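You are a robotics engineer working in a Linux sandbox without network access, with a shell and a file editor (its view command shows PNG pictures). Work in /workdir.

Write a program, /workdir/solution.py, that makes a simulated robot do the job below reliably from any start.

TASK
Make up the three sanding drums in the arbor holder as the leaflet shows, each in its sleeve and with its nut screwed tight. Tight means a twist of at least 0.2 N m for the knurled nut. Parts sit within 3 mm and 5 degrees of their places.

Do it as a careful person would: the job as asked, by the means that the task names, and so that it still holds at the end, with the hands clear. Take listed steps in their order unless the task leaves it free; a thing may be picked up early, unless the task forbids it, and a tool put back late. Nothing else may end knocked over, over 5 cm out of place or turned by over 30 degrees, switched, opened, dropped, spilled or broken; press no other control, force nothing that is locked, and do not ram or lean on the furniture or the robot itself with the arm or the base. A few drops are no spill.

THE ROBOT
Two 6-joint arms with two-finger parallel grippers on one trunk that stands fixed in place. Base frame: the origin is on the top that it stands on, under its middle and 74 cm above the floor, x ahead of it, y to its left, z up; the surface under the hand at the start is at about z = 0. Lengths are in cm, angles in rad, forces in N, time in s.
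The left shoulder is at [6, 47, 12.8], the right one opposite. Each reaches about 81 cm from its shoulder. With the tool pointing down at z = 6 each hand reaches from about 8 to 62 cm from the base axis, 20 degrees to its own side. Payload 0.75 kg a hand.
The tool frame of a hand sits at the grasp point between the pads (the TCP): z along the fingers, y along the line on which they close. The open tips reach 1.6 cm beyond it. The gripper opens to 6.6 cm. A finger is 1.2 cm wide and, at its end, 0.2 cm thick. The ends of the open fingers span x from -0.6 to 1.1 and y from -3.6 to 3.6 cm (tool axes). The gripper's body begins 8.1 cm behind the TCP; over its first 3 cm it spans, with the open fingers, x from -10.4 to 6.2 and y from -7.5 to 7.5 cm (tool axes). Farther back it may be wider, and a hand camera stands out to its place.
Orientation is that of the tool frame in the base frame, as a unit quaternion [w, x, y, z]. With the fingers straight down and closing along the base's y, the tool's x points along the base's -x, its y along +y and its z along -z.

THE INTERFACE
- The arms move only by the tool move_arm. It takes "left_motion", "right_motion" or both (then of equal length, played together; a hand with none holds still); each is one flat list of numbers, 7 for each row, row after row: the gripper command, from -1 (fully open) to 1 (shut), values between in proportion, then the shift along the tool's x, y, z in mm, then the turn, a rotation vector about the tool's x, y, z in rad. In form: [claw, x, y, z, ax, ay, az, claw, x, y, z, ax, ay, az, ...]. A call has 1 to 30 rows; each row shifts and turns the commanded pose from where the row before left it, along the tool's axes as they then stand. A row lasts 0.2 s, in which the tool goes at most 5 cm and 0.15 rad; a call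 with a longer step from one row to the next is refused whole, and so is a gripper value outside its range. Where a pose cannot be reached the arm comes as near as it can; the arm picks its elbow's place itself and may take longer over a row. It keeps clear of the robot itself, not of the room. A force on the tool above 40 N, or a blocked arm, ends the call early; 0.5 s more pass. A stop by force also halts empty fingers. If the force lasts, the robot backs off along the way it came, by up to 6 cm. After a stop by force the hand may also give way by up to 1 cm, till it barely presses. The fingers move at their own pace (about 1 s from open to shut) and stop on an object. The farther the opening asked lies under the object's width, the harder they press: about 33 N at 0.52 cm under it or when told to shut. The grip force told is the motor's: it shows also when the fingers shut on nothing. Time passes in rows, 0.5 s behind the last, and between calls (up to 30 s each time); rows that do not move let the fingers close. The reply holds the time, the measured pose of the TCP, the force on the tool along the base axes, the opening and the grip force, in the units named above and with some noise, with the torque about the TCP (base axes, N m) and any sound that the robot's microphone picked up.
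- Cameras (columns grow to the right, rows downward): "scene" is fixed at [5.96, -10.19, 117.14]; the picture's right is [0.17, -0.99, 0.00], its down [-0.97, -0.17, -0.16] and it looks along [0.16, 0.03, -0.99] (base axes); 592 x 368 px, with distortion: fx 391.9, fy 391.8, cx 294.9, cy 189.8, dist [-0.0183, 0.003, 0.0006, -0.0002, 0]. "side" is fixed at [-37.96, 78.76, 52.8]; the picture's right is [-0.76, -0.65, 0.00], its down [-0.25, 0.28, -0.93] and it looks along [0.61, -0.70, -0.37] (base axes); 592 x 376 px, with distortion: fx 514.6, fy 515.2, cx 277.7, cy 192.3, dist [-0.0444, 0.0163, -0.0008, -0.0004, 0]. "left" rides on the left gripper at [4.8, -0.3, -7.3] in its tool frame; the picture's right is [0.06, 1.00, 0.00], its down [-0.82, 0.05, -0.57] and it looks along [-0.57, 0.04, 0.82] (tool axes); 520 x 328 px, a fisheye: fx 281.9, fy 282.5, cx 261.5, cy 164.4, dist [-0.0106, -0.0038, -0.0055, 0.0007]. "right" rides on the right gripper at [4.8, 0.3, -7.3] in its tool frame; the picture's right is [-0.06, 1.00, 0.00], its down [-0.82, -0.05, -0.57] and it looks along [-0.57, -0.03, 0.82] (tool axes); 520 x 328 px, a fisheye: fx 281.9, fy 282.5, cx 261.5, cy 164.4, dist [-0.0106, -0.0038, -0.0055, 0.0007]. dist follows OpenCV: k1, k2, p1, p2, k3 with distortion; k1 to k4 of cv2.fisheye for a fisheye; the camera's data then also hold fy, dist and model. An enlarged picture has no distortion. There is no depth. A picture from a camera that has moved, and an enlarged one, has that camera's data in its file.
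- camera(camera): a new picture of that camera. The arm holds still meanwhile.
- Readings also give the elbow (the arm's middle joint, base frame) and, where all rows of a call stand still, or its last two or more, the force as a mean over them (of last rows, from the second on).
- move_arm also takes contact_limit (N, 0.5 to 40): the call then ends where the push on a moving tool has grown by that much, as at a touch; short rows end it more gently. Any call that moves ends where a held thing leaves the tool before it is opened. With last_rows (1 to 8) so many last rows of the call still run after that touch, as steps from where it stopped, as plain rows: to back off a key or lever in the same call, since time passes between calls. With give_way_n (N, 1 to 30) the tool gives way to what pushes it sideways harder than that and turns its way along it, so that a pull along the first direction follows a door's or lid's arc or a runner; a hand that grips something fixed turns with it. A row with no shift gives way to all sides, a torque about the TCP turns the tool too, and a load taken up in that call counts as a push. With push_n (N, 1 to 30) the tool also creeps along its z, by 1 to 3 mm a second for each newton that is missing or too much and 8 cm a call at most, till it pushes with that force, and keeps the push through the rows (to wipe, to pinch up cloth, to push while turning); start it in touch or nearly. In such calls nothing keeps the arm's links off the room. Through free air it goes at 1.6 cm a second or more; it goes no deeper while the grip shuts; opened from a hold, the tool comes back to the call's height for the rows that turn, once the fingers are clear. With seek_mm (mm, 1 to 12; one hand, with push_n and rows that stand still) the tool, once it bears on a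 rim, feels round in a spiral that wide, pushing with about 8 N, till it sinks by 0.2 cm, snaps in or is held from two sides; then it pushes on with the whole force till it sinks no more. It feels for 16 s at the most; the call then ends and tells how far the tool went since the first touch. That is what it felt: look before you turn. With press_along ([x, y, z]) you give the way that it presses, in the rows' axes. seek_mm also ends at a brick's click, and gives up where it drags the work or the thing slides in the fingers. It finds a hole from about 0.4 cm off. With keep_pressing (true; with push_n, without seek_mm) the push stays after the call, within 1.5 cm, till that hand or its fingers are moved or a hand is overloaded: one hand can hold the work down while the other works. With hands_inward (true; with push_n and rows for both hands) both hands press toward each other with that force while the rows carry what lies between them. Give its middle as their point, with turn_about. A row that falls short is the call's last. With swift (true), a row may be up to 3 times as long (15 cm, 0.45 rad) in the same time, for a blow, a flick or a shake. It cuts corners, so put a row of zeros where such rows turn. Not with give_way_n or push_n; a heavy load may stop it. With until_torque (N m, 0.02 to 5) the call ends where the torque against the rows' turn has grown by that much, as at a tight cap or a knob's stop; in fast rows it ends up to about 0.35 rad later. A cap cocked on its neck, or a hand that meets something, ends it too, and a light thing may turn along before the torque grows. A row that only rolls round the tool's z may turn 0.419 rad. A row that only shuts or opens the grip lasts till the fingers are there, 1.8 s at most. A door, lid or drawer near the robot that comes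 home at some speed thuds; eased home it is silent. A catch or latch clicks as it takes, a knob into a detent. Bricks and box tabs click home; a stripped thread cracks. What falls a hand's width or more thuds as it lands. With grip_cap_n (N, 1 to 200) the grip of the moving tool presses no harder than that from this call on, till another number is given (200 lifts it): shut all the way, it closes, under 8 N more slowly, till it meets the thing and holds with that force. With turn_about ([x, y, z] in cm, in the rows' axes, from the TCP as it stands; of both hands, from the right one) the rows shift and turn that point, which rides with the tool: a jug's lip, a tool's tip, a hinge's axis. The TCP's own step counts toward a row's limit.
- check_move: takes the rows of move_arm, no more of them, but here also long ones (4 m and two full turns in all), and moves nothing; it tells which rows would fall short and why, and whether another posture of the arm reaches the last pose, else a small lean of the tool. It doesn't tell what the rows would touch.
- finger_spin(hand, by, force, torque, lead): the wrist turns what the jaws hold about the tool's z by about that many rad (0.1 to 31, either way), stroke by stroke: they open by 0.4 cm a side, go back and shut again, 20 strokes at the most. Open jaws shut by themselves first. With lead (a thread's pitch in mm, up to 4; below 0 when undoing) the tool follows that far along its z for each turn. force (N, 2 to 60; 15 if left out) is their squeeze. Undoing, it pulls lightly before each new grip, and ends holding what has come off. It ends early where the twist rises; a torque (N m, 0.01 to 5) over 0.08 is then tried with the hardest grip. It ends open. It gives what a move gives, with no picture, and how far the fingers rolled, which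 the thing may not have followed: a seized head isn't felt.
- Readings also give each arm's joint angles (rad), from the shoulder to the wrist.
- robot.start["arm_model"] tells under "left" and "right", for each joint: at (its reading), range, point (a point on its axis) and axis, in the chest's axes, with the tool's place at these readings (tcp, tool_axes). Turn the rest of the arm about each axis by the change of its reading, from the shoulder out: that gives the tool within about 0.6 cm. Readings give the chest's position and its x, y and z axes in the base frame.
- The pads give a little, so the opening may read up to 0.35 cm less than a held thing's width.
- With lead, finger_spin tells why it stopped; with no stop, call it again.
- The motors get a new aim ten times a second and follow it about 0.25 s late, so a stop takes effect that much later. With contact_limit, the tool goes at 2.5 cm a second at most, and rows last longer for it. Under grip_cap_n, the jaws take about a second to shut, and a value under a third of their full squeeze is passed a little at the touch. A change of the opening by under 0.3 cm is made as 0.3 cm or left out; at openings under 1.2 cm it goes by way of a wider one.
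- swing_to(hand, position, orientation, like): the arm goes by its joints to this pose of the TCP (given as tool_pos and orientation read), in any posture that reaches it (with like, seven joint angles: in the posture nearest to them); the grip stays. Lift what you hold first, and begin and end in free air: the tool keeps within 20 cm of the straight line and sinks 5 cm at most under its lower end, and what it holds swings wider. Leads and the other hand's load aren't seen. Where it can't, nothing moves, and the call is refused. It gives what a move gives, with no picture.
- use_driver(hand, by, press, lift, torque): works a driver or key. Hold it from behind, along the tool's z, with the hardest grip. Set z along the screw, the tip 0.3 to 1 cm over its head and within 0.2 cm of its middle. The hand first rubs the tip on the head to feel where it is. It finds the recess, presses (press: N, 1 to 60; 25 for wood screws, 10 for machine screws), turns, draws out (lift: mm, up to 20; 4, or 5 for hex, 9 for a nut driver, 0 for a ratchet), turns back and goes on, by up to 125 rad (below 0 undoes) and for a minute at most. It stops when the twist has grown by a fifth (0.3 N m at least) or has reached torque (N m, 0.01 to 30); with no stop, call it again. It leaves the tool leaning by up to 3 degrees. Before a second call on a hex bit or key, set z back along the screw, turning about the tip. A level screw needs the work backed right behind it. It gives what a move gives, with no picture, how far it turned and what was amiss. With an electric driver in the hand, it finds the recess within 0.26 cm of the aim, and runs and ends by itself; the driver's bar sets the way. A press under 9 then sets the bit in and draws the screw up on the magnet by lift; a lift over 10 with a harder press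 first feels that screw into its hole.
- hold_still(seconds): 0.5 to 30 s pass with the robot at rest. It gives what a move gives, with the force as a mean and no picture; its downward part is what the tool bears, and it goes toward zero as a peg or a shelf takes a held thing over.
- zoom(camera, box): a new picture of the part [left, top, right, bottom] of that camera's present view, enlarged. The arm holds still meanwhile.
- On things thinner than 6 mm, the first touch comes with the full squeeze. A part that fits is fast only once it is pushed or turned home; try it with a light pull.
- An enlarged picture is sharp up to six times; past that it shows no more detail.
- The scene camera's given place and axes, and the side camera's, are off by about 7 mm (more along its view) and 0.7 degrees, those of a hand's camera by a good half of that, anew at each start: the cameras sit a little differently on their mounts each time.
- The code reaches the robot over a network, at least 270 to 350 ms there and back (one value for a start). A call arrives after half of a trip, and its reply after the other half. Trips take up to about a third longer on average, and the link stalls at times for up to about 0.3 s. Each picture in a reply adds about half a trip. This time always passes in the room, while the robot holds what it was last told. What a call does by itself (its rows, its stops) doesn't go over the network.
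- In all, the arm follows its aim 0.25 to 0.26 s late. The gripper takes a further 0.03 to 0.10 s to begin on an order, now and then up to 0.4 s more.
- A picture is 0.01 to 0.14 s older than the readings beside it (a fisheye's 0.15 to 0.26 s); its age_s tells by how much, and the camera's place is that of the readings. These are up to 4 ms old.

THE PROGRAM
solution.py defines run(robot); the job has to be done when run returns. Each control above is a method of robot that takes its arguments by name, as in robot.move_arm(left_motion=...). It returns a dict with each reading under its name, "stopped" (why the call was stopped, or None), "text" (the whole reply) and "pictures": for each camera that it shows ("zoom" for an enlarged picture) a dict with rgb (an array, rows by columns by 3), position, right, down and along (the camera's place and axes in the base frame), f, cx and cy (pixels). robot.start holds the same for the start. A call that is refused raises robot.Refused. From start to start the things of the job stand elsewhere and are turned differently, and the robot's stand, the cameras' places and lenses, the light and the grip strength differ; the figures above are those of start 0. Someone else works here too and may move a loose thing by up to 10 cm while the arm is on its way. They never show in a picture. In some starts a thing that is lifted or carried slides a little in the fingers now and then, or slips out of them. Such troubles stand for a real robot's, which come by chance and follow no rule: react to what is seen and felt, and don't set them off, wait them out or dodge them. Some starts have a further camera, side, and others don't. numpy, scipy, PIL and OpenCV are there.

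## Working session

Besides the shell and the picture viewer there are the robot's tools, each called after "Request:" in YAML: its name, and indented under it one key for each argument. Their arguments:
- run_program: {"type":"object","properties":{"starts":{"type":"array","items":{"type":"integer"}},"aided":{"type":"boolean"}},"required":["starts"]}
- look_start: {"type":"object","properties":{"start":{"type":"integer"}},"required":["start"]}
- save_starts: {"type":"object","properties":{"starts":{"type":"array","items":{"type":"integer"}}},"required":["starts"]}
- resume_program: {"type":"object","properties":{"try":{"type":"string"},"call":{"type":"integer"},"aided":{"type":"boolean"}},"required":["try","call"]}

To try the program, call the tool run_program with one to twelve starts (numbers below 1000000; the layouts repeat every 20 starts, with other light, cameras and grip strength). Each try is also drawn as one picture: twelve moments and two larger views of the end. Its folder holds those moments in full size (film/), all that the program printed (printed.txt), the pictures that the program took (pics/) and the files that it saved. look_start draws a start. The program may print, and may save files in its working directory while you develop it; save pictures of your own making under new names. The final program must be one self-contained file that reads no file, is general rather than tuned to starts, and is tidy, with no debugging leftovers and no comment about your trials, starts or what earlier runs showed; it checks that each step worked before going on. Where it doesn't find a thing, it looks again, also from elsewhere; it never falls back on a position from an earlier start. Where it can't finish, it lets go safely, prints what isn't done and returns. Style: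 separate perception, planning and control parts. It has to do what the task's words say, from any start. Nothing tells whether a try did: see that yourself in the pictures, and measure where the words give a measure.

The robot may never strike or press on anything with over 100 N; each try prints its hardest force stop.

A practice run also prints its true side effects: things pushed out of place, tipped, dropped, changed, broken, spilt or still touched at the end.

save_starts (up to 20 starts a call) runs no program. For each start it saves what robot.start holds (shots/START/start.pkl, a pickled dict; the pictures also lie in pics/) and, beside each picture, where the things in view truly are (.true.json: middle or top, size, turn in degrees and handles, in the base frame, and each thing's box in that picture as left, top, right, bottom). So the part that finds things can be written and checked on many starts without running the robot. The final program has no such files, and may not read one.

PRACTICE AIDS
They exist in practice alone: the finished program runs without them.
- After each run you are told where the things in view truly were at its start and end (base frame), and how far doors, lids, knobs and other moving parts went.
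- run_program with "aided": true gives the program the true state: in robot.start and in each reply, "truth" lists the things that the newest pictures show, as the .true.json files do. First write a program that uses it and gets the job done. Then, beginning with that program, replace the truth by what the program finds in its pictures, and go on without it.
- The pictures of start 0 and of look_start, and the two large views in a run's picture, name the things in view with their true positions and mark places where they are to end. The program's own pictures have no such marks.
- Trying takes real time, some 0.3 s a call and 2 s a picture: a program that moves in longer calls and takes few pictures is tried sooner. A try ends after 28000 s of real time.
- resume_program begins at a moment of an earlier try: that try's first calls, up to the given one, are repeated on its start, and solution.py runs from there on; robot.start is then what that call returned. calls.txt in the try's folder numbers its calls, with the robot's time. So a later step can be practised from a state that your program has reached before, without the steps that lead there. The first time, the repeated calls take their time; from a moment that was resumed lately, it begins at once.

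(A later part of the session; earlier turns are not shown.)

```bash
cd /workdir && cat src/f_plan.py src/g_hand.py
```

```text
# ======================================================================================
# Planning: grasps and ways
# ======================================================================================

@dataclass(frozen=True)
class Handling:
    """How a kind of part is taken and put."""
    height: float       # of the grasp point over the part's foot
    pad: tuple          # the grasp point in the tool frame
    width: float        # room left beside the part by each open finger
    force: float        # of the grip, N
    pitches: tuple      # of the tool, the best first
    lead_in: float      # how far over its seat the part first meets what takes it


HANDLING = {
    'arbor': Handling(5.9, (0.28, 0, 0.5), 1.0, 40, (0.35, 0.5, 0.2, 0.65), SHANK),
    'drum': Handling(3.4, (0.28, 0, 0.5), 0.9, 10, (0.2, 0.35, 0.05, 0.5, 0.65, -0.15),
                     ARBOR_HEIGHT - COLLAR_TOP),
    'sleeve': Handling(3.2, (0.28, 0, 0.5), 0.9, 6, (0.2, 0.35, 0.05, 0.5, 0.65, -0.15),
                       DRUM_HEIGHT - FLANGE),
    'nut': Handling(0.3, (0.25, 0, 1.6), 0.8, 20, (0.0, 0.2, 0.4, 0.6, -0.2),
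                    ARBOR_HEIGHT - COLLAR_TOP - DRUM_HEIGHT),
}
YAW_OFFSETS = np.radians([0, 20, -20, 40, -40, 60, -60, 85, -85, 110, -110, 140, -140])
GRIPPER_BODY = np.concatenate([block_points(*block) for block in GRIPPER_BLOCKS])
FINE_FINGER = np.array([[np.interp(-z, -FINGER[:, 0], column) for column in FINGER.T]
                        for z in np.linspace(FINGER[0, 0], FINGER[-1, 0], 12)])


def grasp_width(part):
    return 2 * float(np.interp(0.6 * part.shape.height, part.shape.heights, part.shape.radii))


def opening_for(part):
    return min(FULL_GAP, grasp_width(part) + 2 * HANDLING[part.kind].width)


def grasp_pose(kind, foot, yaw, pitch):
    """The tool's pose that holds an upright part whose foot is at this point."""
    handling, axes = HANDLING[kind], hand_down(yaw, pitch)
    lean = 0.55 * abs(math.sin(pitch)) if kind == 'nut' else 0.0
    return Pose(foot + UP * (handling.height + lean) - axes @ handling.pad, axes)


def surface_points(shape):
    angle = np.arange(8) * math.pi / 4
    return np.array([(r * math.cos(a), r * math.sin(a), z) for a in angle
                     for z, r in zip(shape.heights, shape.radii)])


class Planner:
    """Finds poses and ways for one arm that keep clear of what is on the bench."""

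    def __init__(self, calibration, bench):
        self.calibration, self.linkage, self.bench = calibration, calibration.linkage, bench
        self.base = flat_pose(*self.linkage.shoulder[:2])

    def bearing(self, point):
        return math.atan2(point[1] - self.base.p[1], point[0] - self.base.p[0])

    def joints(self, tool):
        """The joints for a tool pose, or None if it needs an awkward posture."""
        q = self.calibration.joints(tool)
        if q is None:
            return None
        low, high = self.linkage.limits.T
        handy = 0.45 < q[2] < 2.75 and abs(q[3]) < 1.3 and q[4] > 0.4 and q[1] > -0.95
        return q if handy and np.all((q > low + 0.1) & (q < high - 0.1)) else None

    def room(self, tool, gap, without=(), load=None):
        """The least distance of the hand and its load from anything, less a safety margin."""
        fingers = np.concatenate([finger_points(gap, side, FINE_FINGER) for side in (-1, 1)])
        local = np.concatenate([fingers, GRIPPER_BODY] + ([] if load is None else [load]))
        margins = np.interp(-local[:, 2], (0, 8), (0.3, 1.2))
        points = tool.outer(local)
        least = 5 * np.min(points[:, 2] - margins + 0.22)
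        for shape, pose in self.bench.solids(without) + MAST + [(ARM_BASE, self.base)]:
            if shape.distance(pose.inner(tool.p)) < 30:
                least = min(least, np.min(shape.distance(pose.inner(points)) - margins))
        return least

    def cost(self, tool, rise, gap, without):
        """How awkward it is to come straight down to a pose from this far above; None if it can't be."""
        postures = [self.joints(tool.raised(height)) for height in (0, rise)]
        if any(q is None for q in postures):
            return None
        room = min(self.room(tool.raised(height), gap, without) for height in np.linspace(0, rise, 3))
        if room < 0:
            return None
        stretch = max(0.0, 0.9 - postures[1][2]) + max(0.0, postures[0][2] - 2.4)
        return 1.5 * max(0.0, 1.0 - room) + 1.5 * stretch + 0.5 * abs(postures[0][3])

    def approaches(self, part, foot, pitch, rise, without, leeway=0.0):
        """The (cost, yaw) at which the part can be held at a place, the best first.

        With a leeway, the hand must be free to turn so far to either side.
        """
        found = []
        for offset in YAW_OFFSETS:
            if found and 0.3 * abs(offset) > min(found)[0] + 0.3:
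                break
            yaw = self.bearing(foot) + offset
            costs = [self.cost(grasp_pose(part.kind, foot, yaw + turn, pitch), rise, opening_for(part), without)
                     for turn in {-leeway, 0.0, leeway}]
            if None not in costs:
                found.append((np.mean(costs) + 0.3 * abs(offset), yaw))
        return sorted(found)

    def pickups(self, part, pitch, foot=None):
        rise = part.shape.height - HANDLING[part.kind].height + 3.0
        return self.approaches(part, part.pose.p if foot is None else foot, pitch, rise, [part])

    def placings(self, part, size, pitch):
        if part.kind == 'nut' and pitch:
            return []
        return self.approaches(part, self.bench.seat(part.kind, size).p, pitch,
                               HANDLING[part.kind].lead_in + 1.2, [part, *self.bench.stack(size).values()],
                               0.55 if part.kind == 'arbor' else 0.0)

    def lifted(self, q, height):
        """The joints with the tool at least so high, drawn in as far as that needs."""
        tool = self.calibration.tool(q)
        inward = -rot_z(self.bearing(tool.p))[:, 0]
        for back in range(0, 16, 2):
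            raised = self.joints(tool.raised(max(0.0, height - tool.p[2])).shifted(inward * back))
            if raised is not None:
                return raised
        return q

    def folded(self, bearing):
        """The joints with the hand drawn in, fingers down, at a bearing from the shoulder."""
        place = self.linkage.shoulder + rot_z(bearing) @ (27, 0, 12)
        return self.linkage.joints(Pose(place, hand_down(bearing)))

    def way(self, start, goal, gap, without=(), load=None):
        """Joint waypoints from start to goal: the lowest way that keeps a good distance."""
        def room(q):
            return self.room(self.calibration.tool(q), gap, without, load)

        def shortfall(waypoints):
            worst = 0.0
            for a, b in zip([start, *waypoints], waypoints):
                for q in np.linspace(a, b, int(np.abs((b - a) * (50, 50, 45, 22, 22, 10)).max() / 1.5) + 2):
                    place = self.calibration.tool(q).p
                    wanted = min(2.0, *(r - 0.3 + 0.2 * np.linalg.norm(place - p) for p, r in ends))
                    worst = max(worst, wanted - room(q))
            return worst

        ends = [(self.calibration.tool(q).p, room(q)) for q in (start, goal)]
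        ways = [[goal]] + [[self.lifted(start, z), self.lifted(goal, z), goal] for z in (10, 13, 16, 19, 22)]
        ways.append([self.lifted(start, 20), self.folded(start[0]), self.folded(goal[0]),
                     self.lifted(goal, 20), goal])
        shortfalls = []
        for waypoints in ways:
            shortfalls.append(shortfall(waypoints))
            if shortfalls[-1] <= 0:
                break
        if min(shortfalls) > 1.5:
            raise Trouble('no clear way')
        return ways[int(np.argmin(shortfalls))]

    def viewpoint(self, target, yaw, pitch, distance):
        """The tool's pose that has the target in the clear part of its camera's view."""
        axes = hand_down(yaw, pitch)
        return Pose(target - axes @ (self.calibration.mount.p + distance * np.array([-0.34, 0, 0.94])), axes)

    def calibration_views(self):
        """Postures that show the holder from many sides, the plainest first."""
        views = []
        for offset, pitch, y, distance in itertools.product((0, 0.6, -0.6, 1.3, -1.3), (0.2, -0.15, 0.55),
                                                            (0, 6, -6), (26, 21)):
            target = self.bench.holder.outer((0, y, HOLDER_TOP))
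            tool = self.viewpoint(target, self.bearing(target) + offset, pitch, distance)
            q = self.joints(tool)
            if q is not None and self.room(tool, FULL_GAP) > 3.0:
                views.append(q)
        return views


@dataclass
class Errand:
    """One carry of a part by one arm: to its seat, or to a spot on the table."""
    cost: float
    side: str
    part: Part
    pitch: float
    yaw: float
    spot: np.ndarray = None


def pitch_cost(part, pitch):
    return 0.25 * HANDLING[part.kind].pitches.index(pitch)


def direct_errands(planners, part, size, foot=None):
    errands = []
    for (side, planner), pitch in itertools.product(planners.items(), HANDLING[part.kind].pitches):
        placings = planner.placings(part, size, pitch)
        pickups = placings and planner.pickups(part, pitch, foot)
        if pickups:
            errands.append(Errand(placings[0][0] + pickups[0][0] + pitch_cost(part, pitch), side, part,
                                  pitch, placings[0][1]))
    return errands


def free_spots(bench, part):
    """Places between the arms where a part can stand well apart from all else, the roomiest first."""
    spots = np.array([(x, y, 0.0) for x in range(10, 50, 3) for y in range(-24, 25, 3)])
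    room = bench.clearance(spots + UP, [part])
    merit = np.minimum(room, 8) - 0.15 * np.abs(spots[:, 1]) - 0.1 * spots[:, 0]
    return [spots[k] for k in np.argsort(-merit) if room[k] > part.shape.radius + 2.5]


def relay_errands(planners, bench, part, size):
    """Carries to a spot from which the part can be taken to its seat."""
    pickups = {(side, pitch): planners[side].pickups(part, pitch)
               for side in planners for pitch in HANDLING[part.kind].pitches}
    errands = []
    for spot in free_spots(bench, part):
        for (side, pitch), ways in pickups.items():
            put = ways and planners[side].pickups(part, pitch, spot)
            onward = put and direct_errands(planners, part, size, spot)
            if onward:
                cost = ways[0][0] + put[0][0] + pitch_cost(part, pitch) + min(e.cost for e in onward)
                errands.append(Errand(cost + 2.5, side, part, pitch, put[0][1], spot))
                break
        if len(errands) >= 4:
            break
    return errands


def choose_errand(planners, bench, kind, sizes):
    """The easiest next carry for one of the sizes that still lack this kind of part."""
    options = []
    for size in sizes:
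        errands = [e for part in bench.loose(kind, size) for e in direct_errands(planners, part, size)]
        if kind != 'arbor' and min((e.cost for e in errands), default=9) > 3.0:
            errands += [e for part in bench.loose(kind, size) for e in relay_errands(planners, bench, part, size)]
        if errands:
            options.append((size, min(errands, key=lambda errand: errand.cost)))
    if not options:
        raise Trouble(f'no {kind} within reach')
    return max(options, key=lambda option: (option[1].spot is None, option[1].cost))
# ======================================================================================
# Control: one arm
# ======================================================================================

def droop(q):
    """How far the command lies from joints that stand at rest under the arm's weight."""
    return np.array([0, -0.017 - 0.017 * q[1], -0.006, 0, -0.004, 0])


def friction(q):
    """How much farther the command must lead each joint to keep it moving."""
    return np.array([0.005, 0.0098 + 0.008 * q[1], 0.009, 0.003, 0.003, 0.006])


def command_for(q, way=0.0):
    """The command that brings the joints to q when they come this way."""
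    return q + droop(q) + friction(q) * np.tanh(way / 0.01)


class Hand:
    """Drives one arm.  'q' holds its joints as read, 'aim' as commanded."""

    def __init__(self, robot, side, bench):
        self.robot, self.side, self.bench = robot, side, bench
        self.linkage = Linkage(robot.start, side)
        self.lens = Picture(robot.start['pictures'][side])
        self.note(robot.start)
        mount = self.linkage.tool(self.q).inverse() @ self.lens.given
        self.calibration = Calibration(self.linkage, mount)
        self.planner = Planner(self.calibration, bench)
        self.aim, self.adrift, self.claw = command_for(self.q), True, -1.0
        self.home = self.planner.folded(0.55 * np.sign(self.linkage.shoulder[1]))
        self.load, self.hold = None, None

    def note(self, reply):
        self.angles = reply[f'{self.side}_joint angles']
        self.q = self.linkage.read(self.angles, reply[f'{self.side}_tool_pos'])
        self.force = np.array(reply[f'{self.side}_contact_force'])
        self.twist = reply[f'{self.side}_wrist_torque'][2]
        self.gap = reply[f'{self.side}_finger_gap']
        self.stopped = reply['stopped']

    @property
    def pose(self):
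        return self.calibration.tool(self.q)

    def rows_to(self, start, end, pace):
        """Rows along the straight way between two sets of joint angles."""
        count = 1
        while True:
            poses = [self.linkage.tool(start + (end - start) * k / count) for k in range(count + 1)]
            steps = np.array([a.step_to(b) for a, b in zip(poses, poses[1:])])
            excess = max(np.linalg.norm(steps[:, :3], axis=1).max() / pace,
                         np.linalg.norm(steps[:, 3:], axis=1).max() / 0.13)
            if excess <= 1:
                return [[self.claw, *(step[:3] * 10), *step[3:]] for step in steps]
            count = max(count + 1, int(count * excess))

    def send(self, rows, **options):
        """Plays rows; False if they were stopped."""
        for first in range(0, len(rows), 30):
            motion = {f'{self.side}_motion': np.ravel(rows[first:first + 30]).tolist()}
            self.note(self.robot.move_arm(**motion, **options))
            if self.stopped:
                self.aim, self.adrift = command_for(self.q), True
                return False
        return True

    def drive(self, aims, pace=3.5, **options):
        """Commands the joints through the aims, at a pace in cm per row."""
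        rows = []
        for aim in aims:
            rows += self.rows_to(self.aim, aim, pace)
            self.aim = aim
        return self.send(rows, **options)

    def anchor(self):
        """Makes sure, in free air, that the robot's commanded pose is the one kept here."""
        tool = self.linkage.tool(self.aim)
        quaternion = np.roll(Rotation.from_matrix(tool.R).as_quat(), 1)
        try:
            self.note(self.robot.swing_to(hand=self.side, position=tool.p.tolist(),
                                          orientation=quaternion.tolist(), like=list(self.angles)))
            self.adrift = bool(self.stopped)
        except self.robot.Refused:
            self.adrift = True

    def fold(self):
        """Draws the hand in from where it starts and swings it out of the way."""
        self.drive([command_for(self.planner.folded(self.q[0])), command_for(self.home)])
        self.anchor()

    def travel_by_joints(self, goal, without=()):
        load = self.load and self.hold.outer(surface_points(self.load.shape))
        waypoints = self.planner.way(self.q, goal, self.gap, [self.load, *without], load)
        if self.adrift:
            self.anchor()
        aims = [command_for(b, 0.7 * (b - a)) for a, b in zip([self.q, *waypoints], waypoints)]
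        if not self.drive(aims, 2.5 if self.load else 4.0):
            raise Trouble(f'the {self.side} arm was stopped on its way')

    def travel(self, tool, without=()):
        self.travel_by_joints(self.joints(tool), without)

    def park(self):
        if np.abs(self.q - self.home).max() > 0.1:
            self.travel_by_joints(self.home)
            self.anchor()

    def joints(self, tool):
        q = self.calibration.joints(tool)
        if q is None:
            raise Trouble(f'a pose is beyond the {self.side} arm')
        return q

    def slack(self, way, share=1.0):
        """The command's lead over the joints at rest, with the friction taken up for a move this way."""
        slack, sign = self.aim - command_for(self.q), np.sign(way)
        lacking = np.maximum(0.0, share * friction(self.q) - sign * slack)
        return slack + sign * lacking * np.clip(np.abs(way) / 0.002 - 0.5, 0, 1)

    def glide(self, end, pace=1.0):
        """Moves straight to a pose, with all joints breaking loose together."""
        start = self.pose
        count = int(np.linalg.norm(end.p - start.p) / 1.5) + 1
        path = [self.q] + [self.joints(start.towards(end, (k + 1) / count)) for k in range(count)]
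        slack = self.slack(path[1] - path[0])
        if not self.drive([command_for(q) + slack for q in path], pace):
            raise Trouble(f'the {self.side} arm was stopped')

    def rise(self, height, pace=1.0):
        self.glide(self.pose.raised(height), pace)

    def nudge(self, way, pace=0.5):
        """Moves the joints by a little."""
        if not self.drive([command_for(self.q + way) + self.slack(way, 0.7)], pace):
            raise Trouble(f'the {self.side} arm was stopped')

    def roll(self, angle, step=0.4, **options):
        """Turns the last joint alone."""
        count = int(abs(angle) / step) + 1
        self.aim = self.aim + np.eye(6)[5] * angle
        return self.send([[self.claw, 0, 0, 0, 0, 0, angle / count]] * count, **options)

    def relax(self):
        """Takes back the command to where the arm stands."""
        self.drive([command_for(self.q)])

    def miss(self, tool, tip):
        """How far a point of the tool is from where a pose would put it."""
        return self.pose.outer(tip) - tool.outer(tip)

    def settle(self, tool, tip, across, along=0.2, rounds=10):
        """Corrects the command until the tip is within these distances, across and along the vertical."""
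        for _ in range(rounds):
            miss = self.miss(tool, tip)
            if np.linalg.norm(miss[:2]) < across and abs(miss[2]) < along:
                break
            error = self.joints(tool) - self.q
            self.nudge(error - np.clip(0.3 * error, -0.003, 0.003), 1.0)
        trace('  settle', _, self.miss(tool, tip) * 10)

    def set_fingers(self, gap, force=200):
        self.claw = 1 - 2 * min(gap, FULL_GAP) / FULL_GAP
        self.send([[self.claw, 0, 0, 0, 0, 0, 0]] * (3 if gap == 0 else 1), grip_cap_n=force)

    def develop(self, shot, without):
        """A picture of the hand's camera, with its true pose and what blocks its view."""
        picture = Picture(shot)
        picture.joints = self.calibration.joints_of(picture)
        picture.tool = self.calibration.tool(picture.joints)
        picture.pose = self.calibration.camera(picture.joints)
        picture.screens = [(Hull(finger_points(self.gap, side, FINGER[:4])), picture.tool) for side in (-1, 1)]
        picture.screens += [(part.shape, picture.tool @ self.hold if part is self.load else part.pose)
                            for part in self.bench.parts if part not in without
                            and (part is self.load or np.linalg.norm(part.pose.p - picture.pose.p) < 40)]
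        return picture

    def glance(self, without=()):
        return self.develop(self.robot.camera(camera=self.side)['pictures'][self.side], without)

    def look(self, points, margin, without=()):
        """An enlarged picture of some points and a margin (cm) round them."""
        self.lens.pose = self.calibration.camera(self.q)
        box = self.lens.box_round(points, margin * self.lens.scale_at(points).max())
        return self.develop(self.robot.zoom(camera=self.side, box=box)['pictures']['zoom'], without)

    def look_at(self, part, margin, pose=None):
        return self.look((pose or part.pose).outer(surface_points(part.shape)), margin, [part])

    def sight_holder(self):
        """Improves the calibration by one more view of the holder."""
        picture, holder = self.glance(), self.bench.holder
        spread = self.calibration.spread_of(picture.joints, holder) + np.diag([0.03] * 3 + [0.002] * 3) ** 2
        doubt = math.sqrt(np.trace(spread[:3, :3]) + 100 * np.trace(spread[3:, 3:]))
        reaches = [r for r in (3, 2, 1.2, 0.7, 0.4, 0.2) if r < 3 * doubt] + [0.15, 0.05, 0.05]
        fit = fit_shape([picture], HOLDER, holder, spread, reaches)
        trace('  holder', doubt, holder.step_to(fit.pose) * [10, 10, 10, 57, 57, 57], fit.found, fit.expected)
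        draw('holder', picture, [(HOLDER, fit.pose)])
        if fit.found > 40 and fit.support > 0.5:
            self.calibration.add_view(picture.joints, holder, fit)

    def calibrate(self):
        """Views the holder from the postures about which least is known."""
        views = self.planner.calibration_views()

        def doubt(q):
            spread = self.calibration.spread_of(q, self.bench.holder)
            return np.linalg.slogdet(spread + np.diag([0.02] * 3 + [0.001] * 3) ** 2)[1]

        while views and len(self.calibration.views) < 10:
            order = [doubt(q) for q in views] if self.calibration.views else [0]
            self.travel_by_joints(views.pop(int(np.argmax(order))))
            self.sight_holder()
        trace('calibration', self.side, self.calibration.values[:3], np.degrees(self.calibration.values[3:12]), self.calibration.values[12:15], 'sd', np.sqrt(np.diag(self.calibration.covariance))[12:15] * 10)
        if len(self.calibration.views) < 6:
            raise Trouble(f'the {self.side} camera does not make out the holder')
```

```bash
cd /workdir && cat src/h_job.py dev/harness.py dev/truth.py dev/x3.py dev/resume.py dev/x7.py dev/x8.py dev/t16.py o.sh dev/load.py dev/calls.py
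```

```text
# ======================================================================================
# Control: the job
# ======================================================================================

def turned_to(pose, yaw):
    """The same place and axis, turned about that axis to a yaw."""
    return Pose(pose.p, turn_between(UP, pose.R[:, 2]) @ rot_z(yaw))


class Carry:
    """Takes one part with one hand and puts it somewhere."""

    def __init__(self, hand, part, pitch):
        self.hand, self.planner, self.bench = hand, hand.planner, hand.bench
        self.part, self.pitch, self.handling = part, pitch, HANDLING[part.kind]
        self.turn, self.turn_scores = None, 0.0

    def sight(self, reach):
        """Finds the standing part anew with the hand's camera."""
        part = self.part
        picture = self.hand.look_at(part, reach + 0.5)
        fit = locate_standing(picture, part.shape, part.pose, reach, 0.3)
        trace('sight', part, fit.pose, 'moved', fit.pose.p - part.pose.p, fit.found, fit.expected)
        draw('sight', picture, [(part.shape, fit.pose)])
        if fit.support < 0.5:
            raise Trouble(f'the {part} is not where it was')
        part.pose = fit.pose

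    def pick(self):
        hand, part = self.hand, self.part
        rise = part.shape.height - self.handling.height + 2.5
        pickups = self.planner.pickups(part, self.pitch)
        if not pickups:
            raise Trouble(f'no way to take the {part}')
        yaw = pickups[0][1]

        def grasp():
            return grasp_pose(part.kind, part.pose.p, yaw, self.pitch)

        hand.travel(grasp().raised(rise + 1))
        hand.set_fingers(opening_for(part))
        self.sight(2.0)
        hand.settle(grasp().raised(rise), self.handling.pad, 0.15, 0.5)
        self.sight(0.6)
        hand.glide(grasp().raised(0.3))
        hand.settle(grasp(), self.handling.pad, 0.08, 0.12)
        hand.set_fingers(0, self.handling.force)
        trace('gap', hand.gap, 'width', grasp_width(part))
        if abs(hand.gap - grasp_width(part) + 0.1) > 0.4:
            raise Trouble(f'the fingers missed the {part}')
        hand.load, hand.hold = part, hand.pose.inverse() @ turned_to(part.pose, hand.pose.yaw)
        hand.hold.p[1] = 0.0
        hand.rise(SHANK + 2.0 if part.kind == 'arbor' else 3.0)
        self.check_hold()

    def check_hold(self):
        """Measures how the part sits in the fingers."""
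        hand, part = self.hand, self.part
        picture = hand.look_at(part, 0.8, hand.pose @ hand.hold)
        guess = picture.tool @ hand.hold
        shape = Squashed(part.shape, (hand.gap + 0.075) / grasp_width(part)) if part.kind == 'drum' else part.shape
        fit = locate_held(picture, shape, guess, max(0.3, self.handling.height - 0.6))
        trace('hold', part, guess.step_to(fit.pose) * [10, 10, 10, 57, 57, 57], fit.found, fit.expected, 'gap', hand.gap)
        if fit.support < 0.4:
            raise Trouble(f'the {part} is not in the fingers as it should be')
        hand.hold = picture.tool.inverse() @ fit.pose
        if part.kind == 'arbor':
            self.turn_scores = 0.5 * self.turn_scores + shank_scores(picture, fit.pose)
            self.turn = SHANK_TURNS[self.turn_scores.argmax()]
            trace('   turn', math.degrees(self.turn), self.turn_scores.max(), np.median(self.turn_scores))
        draw('hold', picture, [(shape, fit.pose)] + ([(Shank, fit.pose.nudged((0, 0, 0, 0, 0, self.turn)))] if part.kind == 'arbor' else []))

    def tool_for(self, seat, yaw):
        """The tool's pose that puts the part on a seat, at a yaw or, for a hexagon, near it."""
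        if self.turn is not None:
            yaw += wrap(seat.yaw - yaw - self.turn, math.pi / 3)
        return turned_to(seat, yaw) @ self.hand.hold.inverse()

    def lower(self, goal, entry, force):
        """Lowers the part until it is seated or bears so hard; gives the height that is left.

        Above the entry height it is steered; below, what it has entered guides it.
        """
        hand, tip = self.hand, self.hand.hold.p
        unloaded, heights = hand.force[2], []
        for _ in range(60):
            miss = hand.miss(goal, tip)
            height, push = miss[2], hand.force[2] - unloaded
            trace('   lower', miss * 10 - (0, 0, entry * 10), 'F', hand.force)
            heights.append(height)
            stuck = len(heights) > 3 and heights[-4] - height < 0.08 and push > 0.4 * force
            if stuck or push > force or height < -0.25:
                break
            here = goal.raised(height)
            guided = height < entry - 0.4
            step = 0.8 if guided and height > 1.0 and push < 4 else 0.25
            way = hand.joints(here.raised(-step)) - hand.joints(here)
            if not guided and push < 4:
                way += 0.6 * (hand.joints(here) - hand.q)
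            hand.nudge(way)
        return height

    def release(self):
        hand = self.hand
        self.part.pose = hand.pose @ hand.hold
        hand.relax()
        hand.set_fingers(opening_for(self.part))
        hand.load = hand.hold = None
        hand.rise(self.part.shape.height - self.handling.height + 3.5)

    def fit(self, size, yaw):
        hand, part, entry = self.hand, self.part, self.handling.lead_in
        stack = self.bench.stack(size)
        for attempt in range(4):
            seat = self.bench.seat(part.kind, size)
            hand.travel(self.tool_for(seat, yaw).raised(entry + 2.0))
            self.check_hold()
            hand.sight_holder()
            goal = self.tool_for(seat, yaw)
            hand.settle(goal.raised(entry + 1.6), hand.hold.p, 0.15, 0.4)
            hand.glide(goal.raised(entry + 0.7))
            left = self.lower(goal, entry, 8)
            trace('left', left)
            picture = hand.look_at(part, 1.5, seat)
            draw('lowered', picture, [(part.shape, picture.tool @ hand.hold)])
            if part.kind == 'nut' and left < entry - 0.1:
                self.screw(seat)
                left = 0
            if left < 0.4:
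                self.release()
                part.size, part.fitted = size, True
                part.pose = seat
                picture = hand.look_at(part, 1.0)
                fit = locate_standing(picture, part.shape, seat, 0.3, 0.15, 0.02)
                trace('seated', part, seat.step_to(fit.pose) * [10, 10, 10, 57, 57, 57], fit.found, fit.expected)
                draw('seated', picture, [(part.shape, fit.pose)])
                part.pose = fit.pose
                return
            hand.rise(entry + 2.5 - left)
        raise Trouble(f'the {part} does not go in')

    def regrip(self, seat):
        hand, part = self.hand, self.part
        hand.relax()
        hand.set_fingers(4.4)
        hand.roll(-2.7 - hand.aim[5])
        picture = hand.look_at(part, 1.0)
        fit = locate_standing(picture, NUT, turned_to(part.pose, 0), 0.2, 0.3, 0.02)
        part.pose = fit.pose
        trace('   nut', seat.inner(fit.pose.p) * 10, fit.pose.tilt, fit.support, 'tool', seat.inner(hand.pose.p) * 10, 'T', hand.twist)
        draw('spun', picture, [(NUT, fit.pose)])
        pad = np.array([0.25, 0, 1.6])
        axes = hand_down(hand.pose.yaw)
        hand.settle(Pose(fit.pose.p + UP * 0.35 - axes @ pad, axes), pad, 0.17, 0.17)
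        hand.set_fingers(0, 200)
        trace('   gripped', hand.pose.inner(fit.pose.p), hand.gap, hand.force)
        return seat.inner(fit.pose.p)[2]

    def screw(self, seat):
        hand, part = self.hand, self.part
        part.pose = hand.pose @ hand.hold
        hand.load = None
        height = seat.inner(part.pose.p)[2]
        hand.set_fingers(0, 200)
        for stroke in range(12):
            todo = min(2.7 - hand.aim[5], max(0.0, height) / 0.125 * 6.28)
            for k in range(3):
                hand.roll(todo / 3)
                trace('   roll', hand.q[5], 'lag', hand.aim[5] - hand.q[5], 'T', hand.twist, 'F', hand.force, 'gap', hand.gap, hand.pose.inner(part.pose.p))
            height = self.regrip(seat)
            if height < 0.03:
                break
        for k in range(80):
            hand.roll(0.15 if hand.twist < 0.15 else 0.03)
            trace('   tighten', hand.q[5], 'lag', hand.aim[5] - hand.q[5], 'T', hand.twist, 'F', hand.force, 'gap', hand.gap, hand.pose.inner(part.pose.p))
            if hand.twist > 0.6 or hand.q[5] > 2.5 or abs(hand.pose.inner(part.pose.p)[0] - 0.25) > 0.4:
                break
        self.regrip(seat)
        hand.load, hand.hold = part, hand.pose.inverse() @ part.pose

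    def set_down(self, spot, yaw):
        hand = self.hand
        hand.travel(self.tool_for(Pose(spot), yaw).raised(2.5))
        self.check_hold()
        self.lower(self.tool_for(Pose(spot), yaw), 0.0, 4)
        self.release()
# ---- dev harness ----
import pickle as _pickle, traceback as _tb, time as _time
from PIL import Image as _Image
np.set_printoptions(precision=2,suppress=True,linewidth=190)
class _Dev: out=None; log=[]; robot=None; clock=0; truth={}; n=0; views=[]
def _fmt(a):
    if isinstance(a,(float,np.floating)): return '%.3f'%a
    if isinstance(a,Pose): return '<%s tilt %.1f yaw %.0f>'%(a.p,math.degrees(min(a.tilt,math.pi-a.tilt)),math.degrees(a.yaw))
    return str(a)
def trace(*a):
    print('[%d %.0fs]'%(len(_Dev.log),_Dev.clock),*map(_fmt,a),file=_Dev.out,flush=True)
def draw(name,pic,items):
    if globals().get('RESUME') and len(_Dev.log)<RESUME[1]: return
    im=np.clip(pic.colours,0,255).astype(np.uint8)
    for shape,pose in items:
        o=visible_outline(pic,shape,pose)
        if not len(o.cue): continue
        e,n,f=match_edges(pic,pose,o,2); px=pic.project(pose.outer(o.points)); f&=np.linalg.norm(e-px,axis=1)<1.0
        for p,k in zip(px,f):
            x,y=np.round(p).astype(int); im[y:y+2,x:x+2]=(0,255,0) if k else (255,0,0)
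    _Dev.n+=1; tp=lambda P:(P.p.copy(),P.R.copy())
    call,cam=_Dev.lastpic
    _Dev.views.append(dict(name=name,call=call,cam=cam,pose=tp(pic.pose),tool=tp(pic.tool) if hasattr(pic,'tool') else None,items=[(s.__dict__.get('height'),s.__dict__.get('radius'),tp(p)) for s,p in items],gaps=dict(_Dev.gaps)))
    _Image.fromarray(im).save('v%03d_%03d_%s.jpg'%(len(_Dev.log),_Dev.n,name.replace(' ','_')),quality=90)
class _Logged:
    def __init__(s,robot):
        s._r=robot; s.start=robot.start; s.Refused=robot.Refused; s._old=[]
        if globals().get('RESUME'):
            import glob
            d,n=RESUME; d='/workdir/runs/'+d; s.start,log=_pickle.load(open(d+'/log.pkl','rb')); s._old=log[:n]
            fs=sorted((f for f in glob.glob(d+'/pics/*.png') if not f.split('/')[-1].startswith('000_')),key=lambda f:int(f.split('/')[-1].split('_')[0]))
            fresh=[p for e in log for p in e[3].get('pictures',{}).values() if 'file' not in p]
            for p,f in zip(fresh,fs[len(fs)-len(fresh):]): p['file']=f
    def _answer(s,name,kw):
        k=len(_Dev.log)
        if k>=len(s._old): return getattr(s._r,name)(**kw)
        assert s._old[k][0]==name,('replay differs at',k,name,s._old[k][0])
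        r=dict(s._old[k][3])
        if 'refused' in r: raise s.Refused(r['refused'])
        r['pictures']={c:dict(p,rgb=np.array(_Image.open(p['file']).convert('RGB'))) for c,p in r.get('pictures',{}).items()}
        return r
    def __getattr__(s,name):
        def call(**kw):
            try: r=s._answer(name,kw)
            except s.Refused as e:
                trace('REFUSED',name,e); _Dev.log.append((name,None,kw,{'refused':str(e)})); raise
            slim=dict(r); slim['pictures']={k:{a:b for a,b in p.items() if a!='rgb'} for k,p in r.get('pictures',{}).items()}
            _Dev.log.append((name,None,kw,slim)); _Dev.clock=r.get('clock',_Dev.clock)
            if r.get('pictures'): _Dev.lastpic=(len(_Dev.log),list(r['pictures'])[0]); _Dev.lastcam=kw.get('camera')
            if 'left_finger_gap' in r: _Dev.gaps={h:r[h+'_finger_gap'] for h in SIDES}
            if r.get('truth'): _Dev.truth=r['truth']
            if r.get('stopped'): trace('STOPPED',name,r['stopped'][:200])
            return r
        return call
_run=run
def run(robot):
    _Dev.out=open('out.txt','w'); _Dev.log=[]; t=_time.time()
    logged=_Logged(robot)
    try: _run(logged)
    except Exception: trace(_tb.format_exc()); print(_tb.format_exc()[-600:])
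    finally:
        trace('END real',_time.time()-t,'cpu',_time.process_time()); _pickle.dump((logged.start,_Dev.log),open('log.pkl','wb')); _pickle.dump(_Dev.views,open('views.pkl','wb'))
def true_bench(things):
    ar=[t for t in things if t['name']=='arbor']; ax=ar[0]['centre'][0]; ay=np.mean([a['centre'][1] for a in ar])
    b=Bench(); b.furniture={HOLDER:flat_pose(ax+12.1,ay-12.5),RACK:flat_pose(ax,ay)}
    lf=[t for t in things if t['name']=='leaflet']
    c,yaw=(lf[0]['centre'],math.radians(lf[0]['yaw']+90)) if lf else ((ax+39,ay-10),0)
    b.furniture[LEAFLET]=flat_pose(c[0],c[1],0,yaw)@Pose((-9.65,0,0),rot_y(LEAFLET_LEAN))
    for t in things:
        n=t['name'].split(); p=flat_pose(*t['centre'][:2],t['foot_top_z'][0])
        for part in b.missing():
            if part.kind==n[-1] and part.size in('',n[0]): part.pose=p; break
    return b
KINDS=('arbor','drum','sleeve','nut')
def run(robot):
    bench=true_bench(robot.start['truth'])
    hands={s:Hand(robot,s,bench) for s in SIDES}
    for h in hands.values(): h.fold()
    b=true_bench(robot.camera(camera='scene')['truth']); bench.parts,bench.fixtures=b.parts,b.fixtures
    for h in hands.values(): h.calibrate(); h.park()
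    planners={s:h.planner for s,h in hands.items()}
    for kind in KINDS:
        while sizes:=[s for s in SIZES if kind not in bench.stack(s)]:
            size,e=choose_errand(planners,bench,kind,sizes); trace('=====',kind,size,e.side,e.pitch,e.spot)
            for s,h in hands.items():
                if s!=e.side: h.park()
            c=Carry(hands[e.side],e.part,e.pitch); c.pick()
            if e.spot is None: c.fit(size,e.yaw)
            else: c.set_down(e.spot,e.yaw)
    for h in hands.values(): h.park()
RESUME=('017_start1',423)
import dataclasses
_new=HANDLING['nut']; HANDLING['nut']=dataclasses.replace(_new,pad=(0.08,0,1.6)); _screw=Carry.screw
def _s(self,seat): HANDLING['nut']=_new; return _screw(self,seat)
Carry.screw=_s
def run(robot):
    bench=true_bench(robot.start['truth'])
    hands=[Hand(robot,s,bench) for s in SIDES]
    for h in hands: h.fold()
    h=hands[1]; L=h.linkage; out=[]
    for r in (33,47,56):
        a=0.85; T=Pose(np.array([6+r*math.cos(a),-47+r*math.sin(a),13]),hand_down(a,0))
        q0=L.joints(T)
        if r==33: h.drive([h.planner.folded(a)])
        h.drive([command_for(q0)])
        for n in (1,5):
            for k in [1]*6+[-1]*12+[1]*10+[-1]*4:
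                d=k*np.array([.003,.004,-.004,.003,.003,.003])
                rows=h.rows_to(h.aim,h.aim+d,5); h.aim=h.aim+d
                row=np.array(rows[0]); row[1:]/=n
                h.send([row.tolist()]*n); q1=h.q.copy()
                h.send([[h.claw,0,0,0,0,0,0]])
                out.append((r,n,h.aim-command_for(q0),q1-q0,h.q-q0))
    _pickle.dump(out,open('stairs.pkl','wb'))
    h.drive([h.planner.folded(a),h.home])
def run(robot):
    bench=true_bench(robot.start['truth']) if 0 else Bench(Pose())
    hands=[Hand(robot,s,bench) for s in SIDES]
    for h in hands: h.fold()
    scene=Picture(robot.camera(camera='scene')['pictures']['scene'])
    for box in tile_boxes(scene): robot.zoom(camera='scene',box=[round(float(v),1) for v in box])
from load import *
import time,load
exec(open('truth.py').read())
class _Dev: pass
load._Dev=_Dev
for d in sorted(glob.glob('/workdir/runs/022_*')):
    r=Run(d.split('/')[-1]); t=time.time(); msgs=[]; load.trace=lambda *a: msgs.append(a)
    T=true_bench(r.start['truth']); scene=Picture(r.shot(5)); tiles=[Picture(r.shot(c)) for c in range(6,len(r.log)+1)]
    H,R,L=find_furniture(scene)
    def best(block,P,hd):
        p=min(tiles,key=lambda p:np.linalg.norm(p.project(P.p)-p.size/2)); return locate_block(p,block,P,hd)
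    fh=best(HOLDER,H,2.0); dz=fh.pose.p[2]; fh.pose=fh.pose.raised(-dz)
    for p in tiles+[scene]: p.pose=p.given.raised(-dz)
    H,R,L=find_furniture(scene); fr=best(RACK,R,.01)
    b=Bench(); b.furniture={HOLDER:fh.pose,RACK:fr.pose,LEAFLET:L}
    for p,s in zip(b.loose('arbor',''),RACK_SLOTS): p.pose=fr.pose@s
    find_standing(tiles,b); A=fh.pose@T.holder.inverse()
    err=lambda sh,P:min(np.linalg.norm(A.outer(p.pose.p)-P.p) for p in T.parts if p.shape is sh)
    false=[(s.radius,s.height,round(k,2),P.p.round(0).tolist()) for k,s,P in _Dev.sightings if err(s,P)>2 and k>.53]
    print(d[-7:],'maxerr %.2f'%max(err(p.shape,p.pose) for p in b.parts if p.pose),'minsup %.2f'%min(m[3] for m in msgs if m[0]=='found'),'missing',[str(w) for w in b.missing()],'false',[tuple(map(str,f)) for f in false],'%.1fs'%(time.time()-t))
#!/bin/bash
# o.sh start [run]: newest log of a start
d=$(ls -d /workdir/runs/${2:-*}_start$1 | tail -1); sed 's/  */ /g; s/\[ /[/g; s/ \]/]/g' $d/out.txt
import glob,sys,pickle
from PIL import Image
sys.path.insert(0,'/workdir'); from mont import mont
def trace(*a,**k): pass
for _f in sorted(glob.glob('/workdir/src/*.py')): exec(compile(open(_f).read(),_f,'exec'))
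np.set_printoptions(precision=2,suppress=True,linewidth=180)
def overlay(pic,items,sc=1,crop=None):
    im=cv2.resize(np.clip(pic.colours,0,255).astype(np.uint8),None,fx=sc,fy=sc,interpolation=cv2.INTER_CUBIC)
    for shape,pose in items:
        o=visible_outline(pic,shape,pose)
        if not len(o.cue): continue
        e,n,f=match_edges(pic,pose,o,2); px=pic.project(pose.outer(o.points)); f&=np.linalg.norm(e-px,axis=1)<1.0
        for p,k in zip(px,f):
            x,y=((p+.5)*sc).astype(int); im[y:y+2,x:x+2]=(0,255,0) if k else (255,0,0)
    im=Image.fromarray(im)
    return im.crop(crop) if crop else im
def picture_files(d,log):
    fs=sorted((f for f in glob.glob(d+'/pics/*.png') if not f.split('/')[-1].startswith('000_')),key=lambda f:int(f.split('/')[-1].split('_')[0]))
    want=[(k+1,c) for k,e in enumerate(log) for c,p in e[3].get('pictures',{}).items() if 'file' not in p]
    old={(k+1,c):p['file'] for k,e in enumerate(log) for c,p in e[3].get('pictures',{}).items() if 'file' in p}
    return {**old,**dict(zip(want,fs[len(fs)-len(want):]))}
class Run:
    def __init__(s,name):
        s.dir=sorted(glob.glob(f'/workdir/runs/{name}'))[-1]; s.start,s.log=pickle.load(open(s.dir+'/log.pkl','rb'))
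        try: s.views=pickle.load(open(s.dir+'/views.pkl','rb'))
        except FileNotFoundError: s.views=[]
        s.files=picture_files(s.dir,s.log)
    def shot(s,call,cam=None):
        ps=s.log[call-1][3]['pictures']; cam=cam or list(ps)[0]
        return dict(ps[cam],rgb=np.array(Image.open(s.files[call,cam]).convert('RGB')))
    def pic(s,v):
        p=Picture(s.shot(v['call'],v['cam'])); p.pose=Pose(*v['pose']); p.items=[Pose(*i[2]) for i in v['items']]; p.name=v['name']; p.call=v['call']
        p.dims=[i[:2] for i in v['items']]
        if v['tool']:
            p.tool=Pose(*v['tool']); p.gap=v['gaps'][s.log[v['call']-1][2]['camera']]
            p.screens=[(Hull(finger_points(p.gap,k,FINGER[:4])),p.tool) for k in (-1,1)]
        return p
    def pics(s,*names): return [s.pic(v) for v in s.views if v['name'] in names]
"""calls.py run side first last: the readings of some calls"""
import sys,pickle,glob,numpy as np
np.set_printoptions(precision=3,suppress=True,linewidth=220)
d=sorted(glob.glob('/workdir/runs/'+sys.argv[1]))[-1]; side=sys.argv[2]; start,log=pickle.load(open(d+'/log.pkl','rb'))
for c in range(int(sys.argv[3]),int(sys.argv[4])+1):
    n,_,kw,r=log[c-1]
    if side+'_tool_pos' not in r: print(c,n); continue
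    m=np.reshape(kw.get(side+'_motion',[0]*7),(-1,7))
    f=lambda v:'['+' '.join('%g'%round(x,3) for x in v)+']'
    print(c,n[:4],'%.1f'%r['clock'],len(m),f(np.round(m[:,1:].sum(0),2)),'p',f(r[side+'_tool_pos']),'q',f(np.delete(r[side+'_joint angles'],2)),'F',f(r[side+'_contact_force']),'T',f(r[side+'_wrist_torque']),r[side+'_finger_gap'],r[side+'_grip_force'],(r['stopped'] or '')[:40])
```

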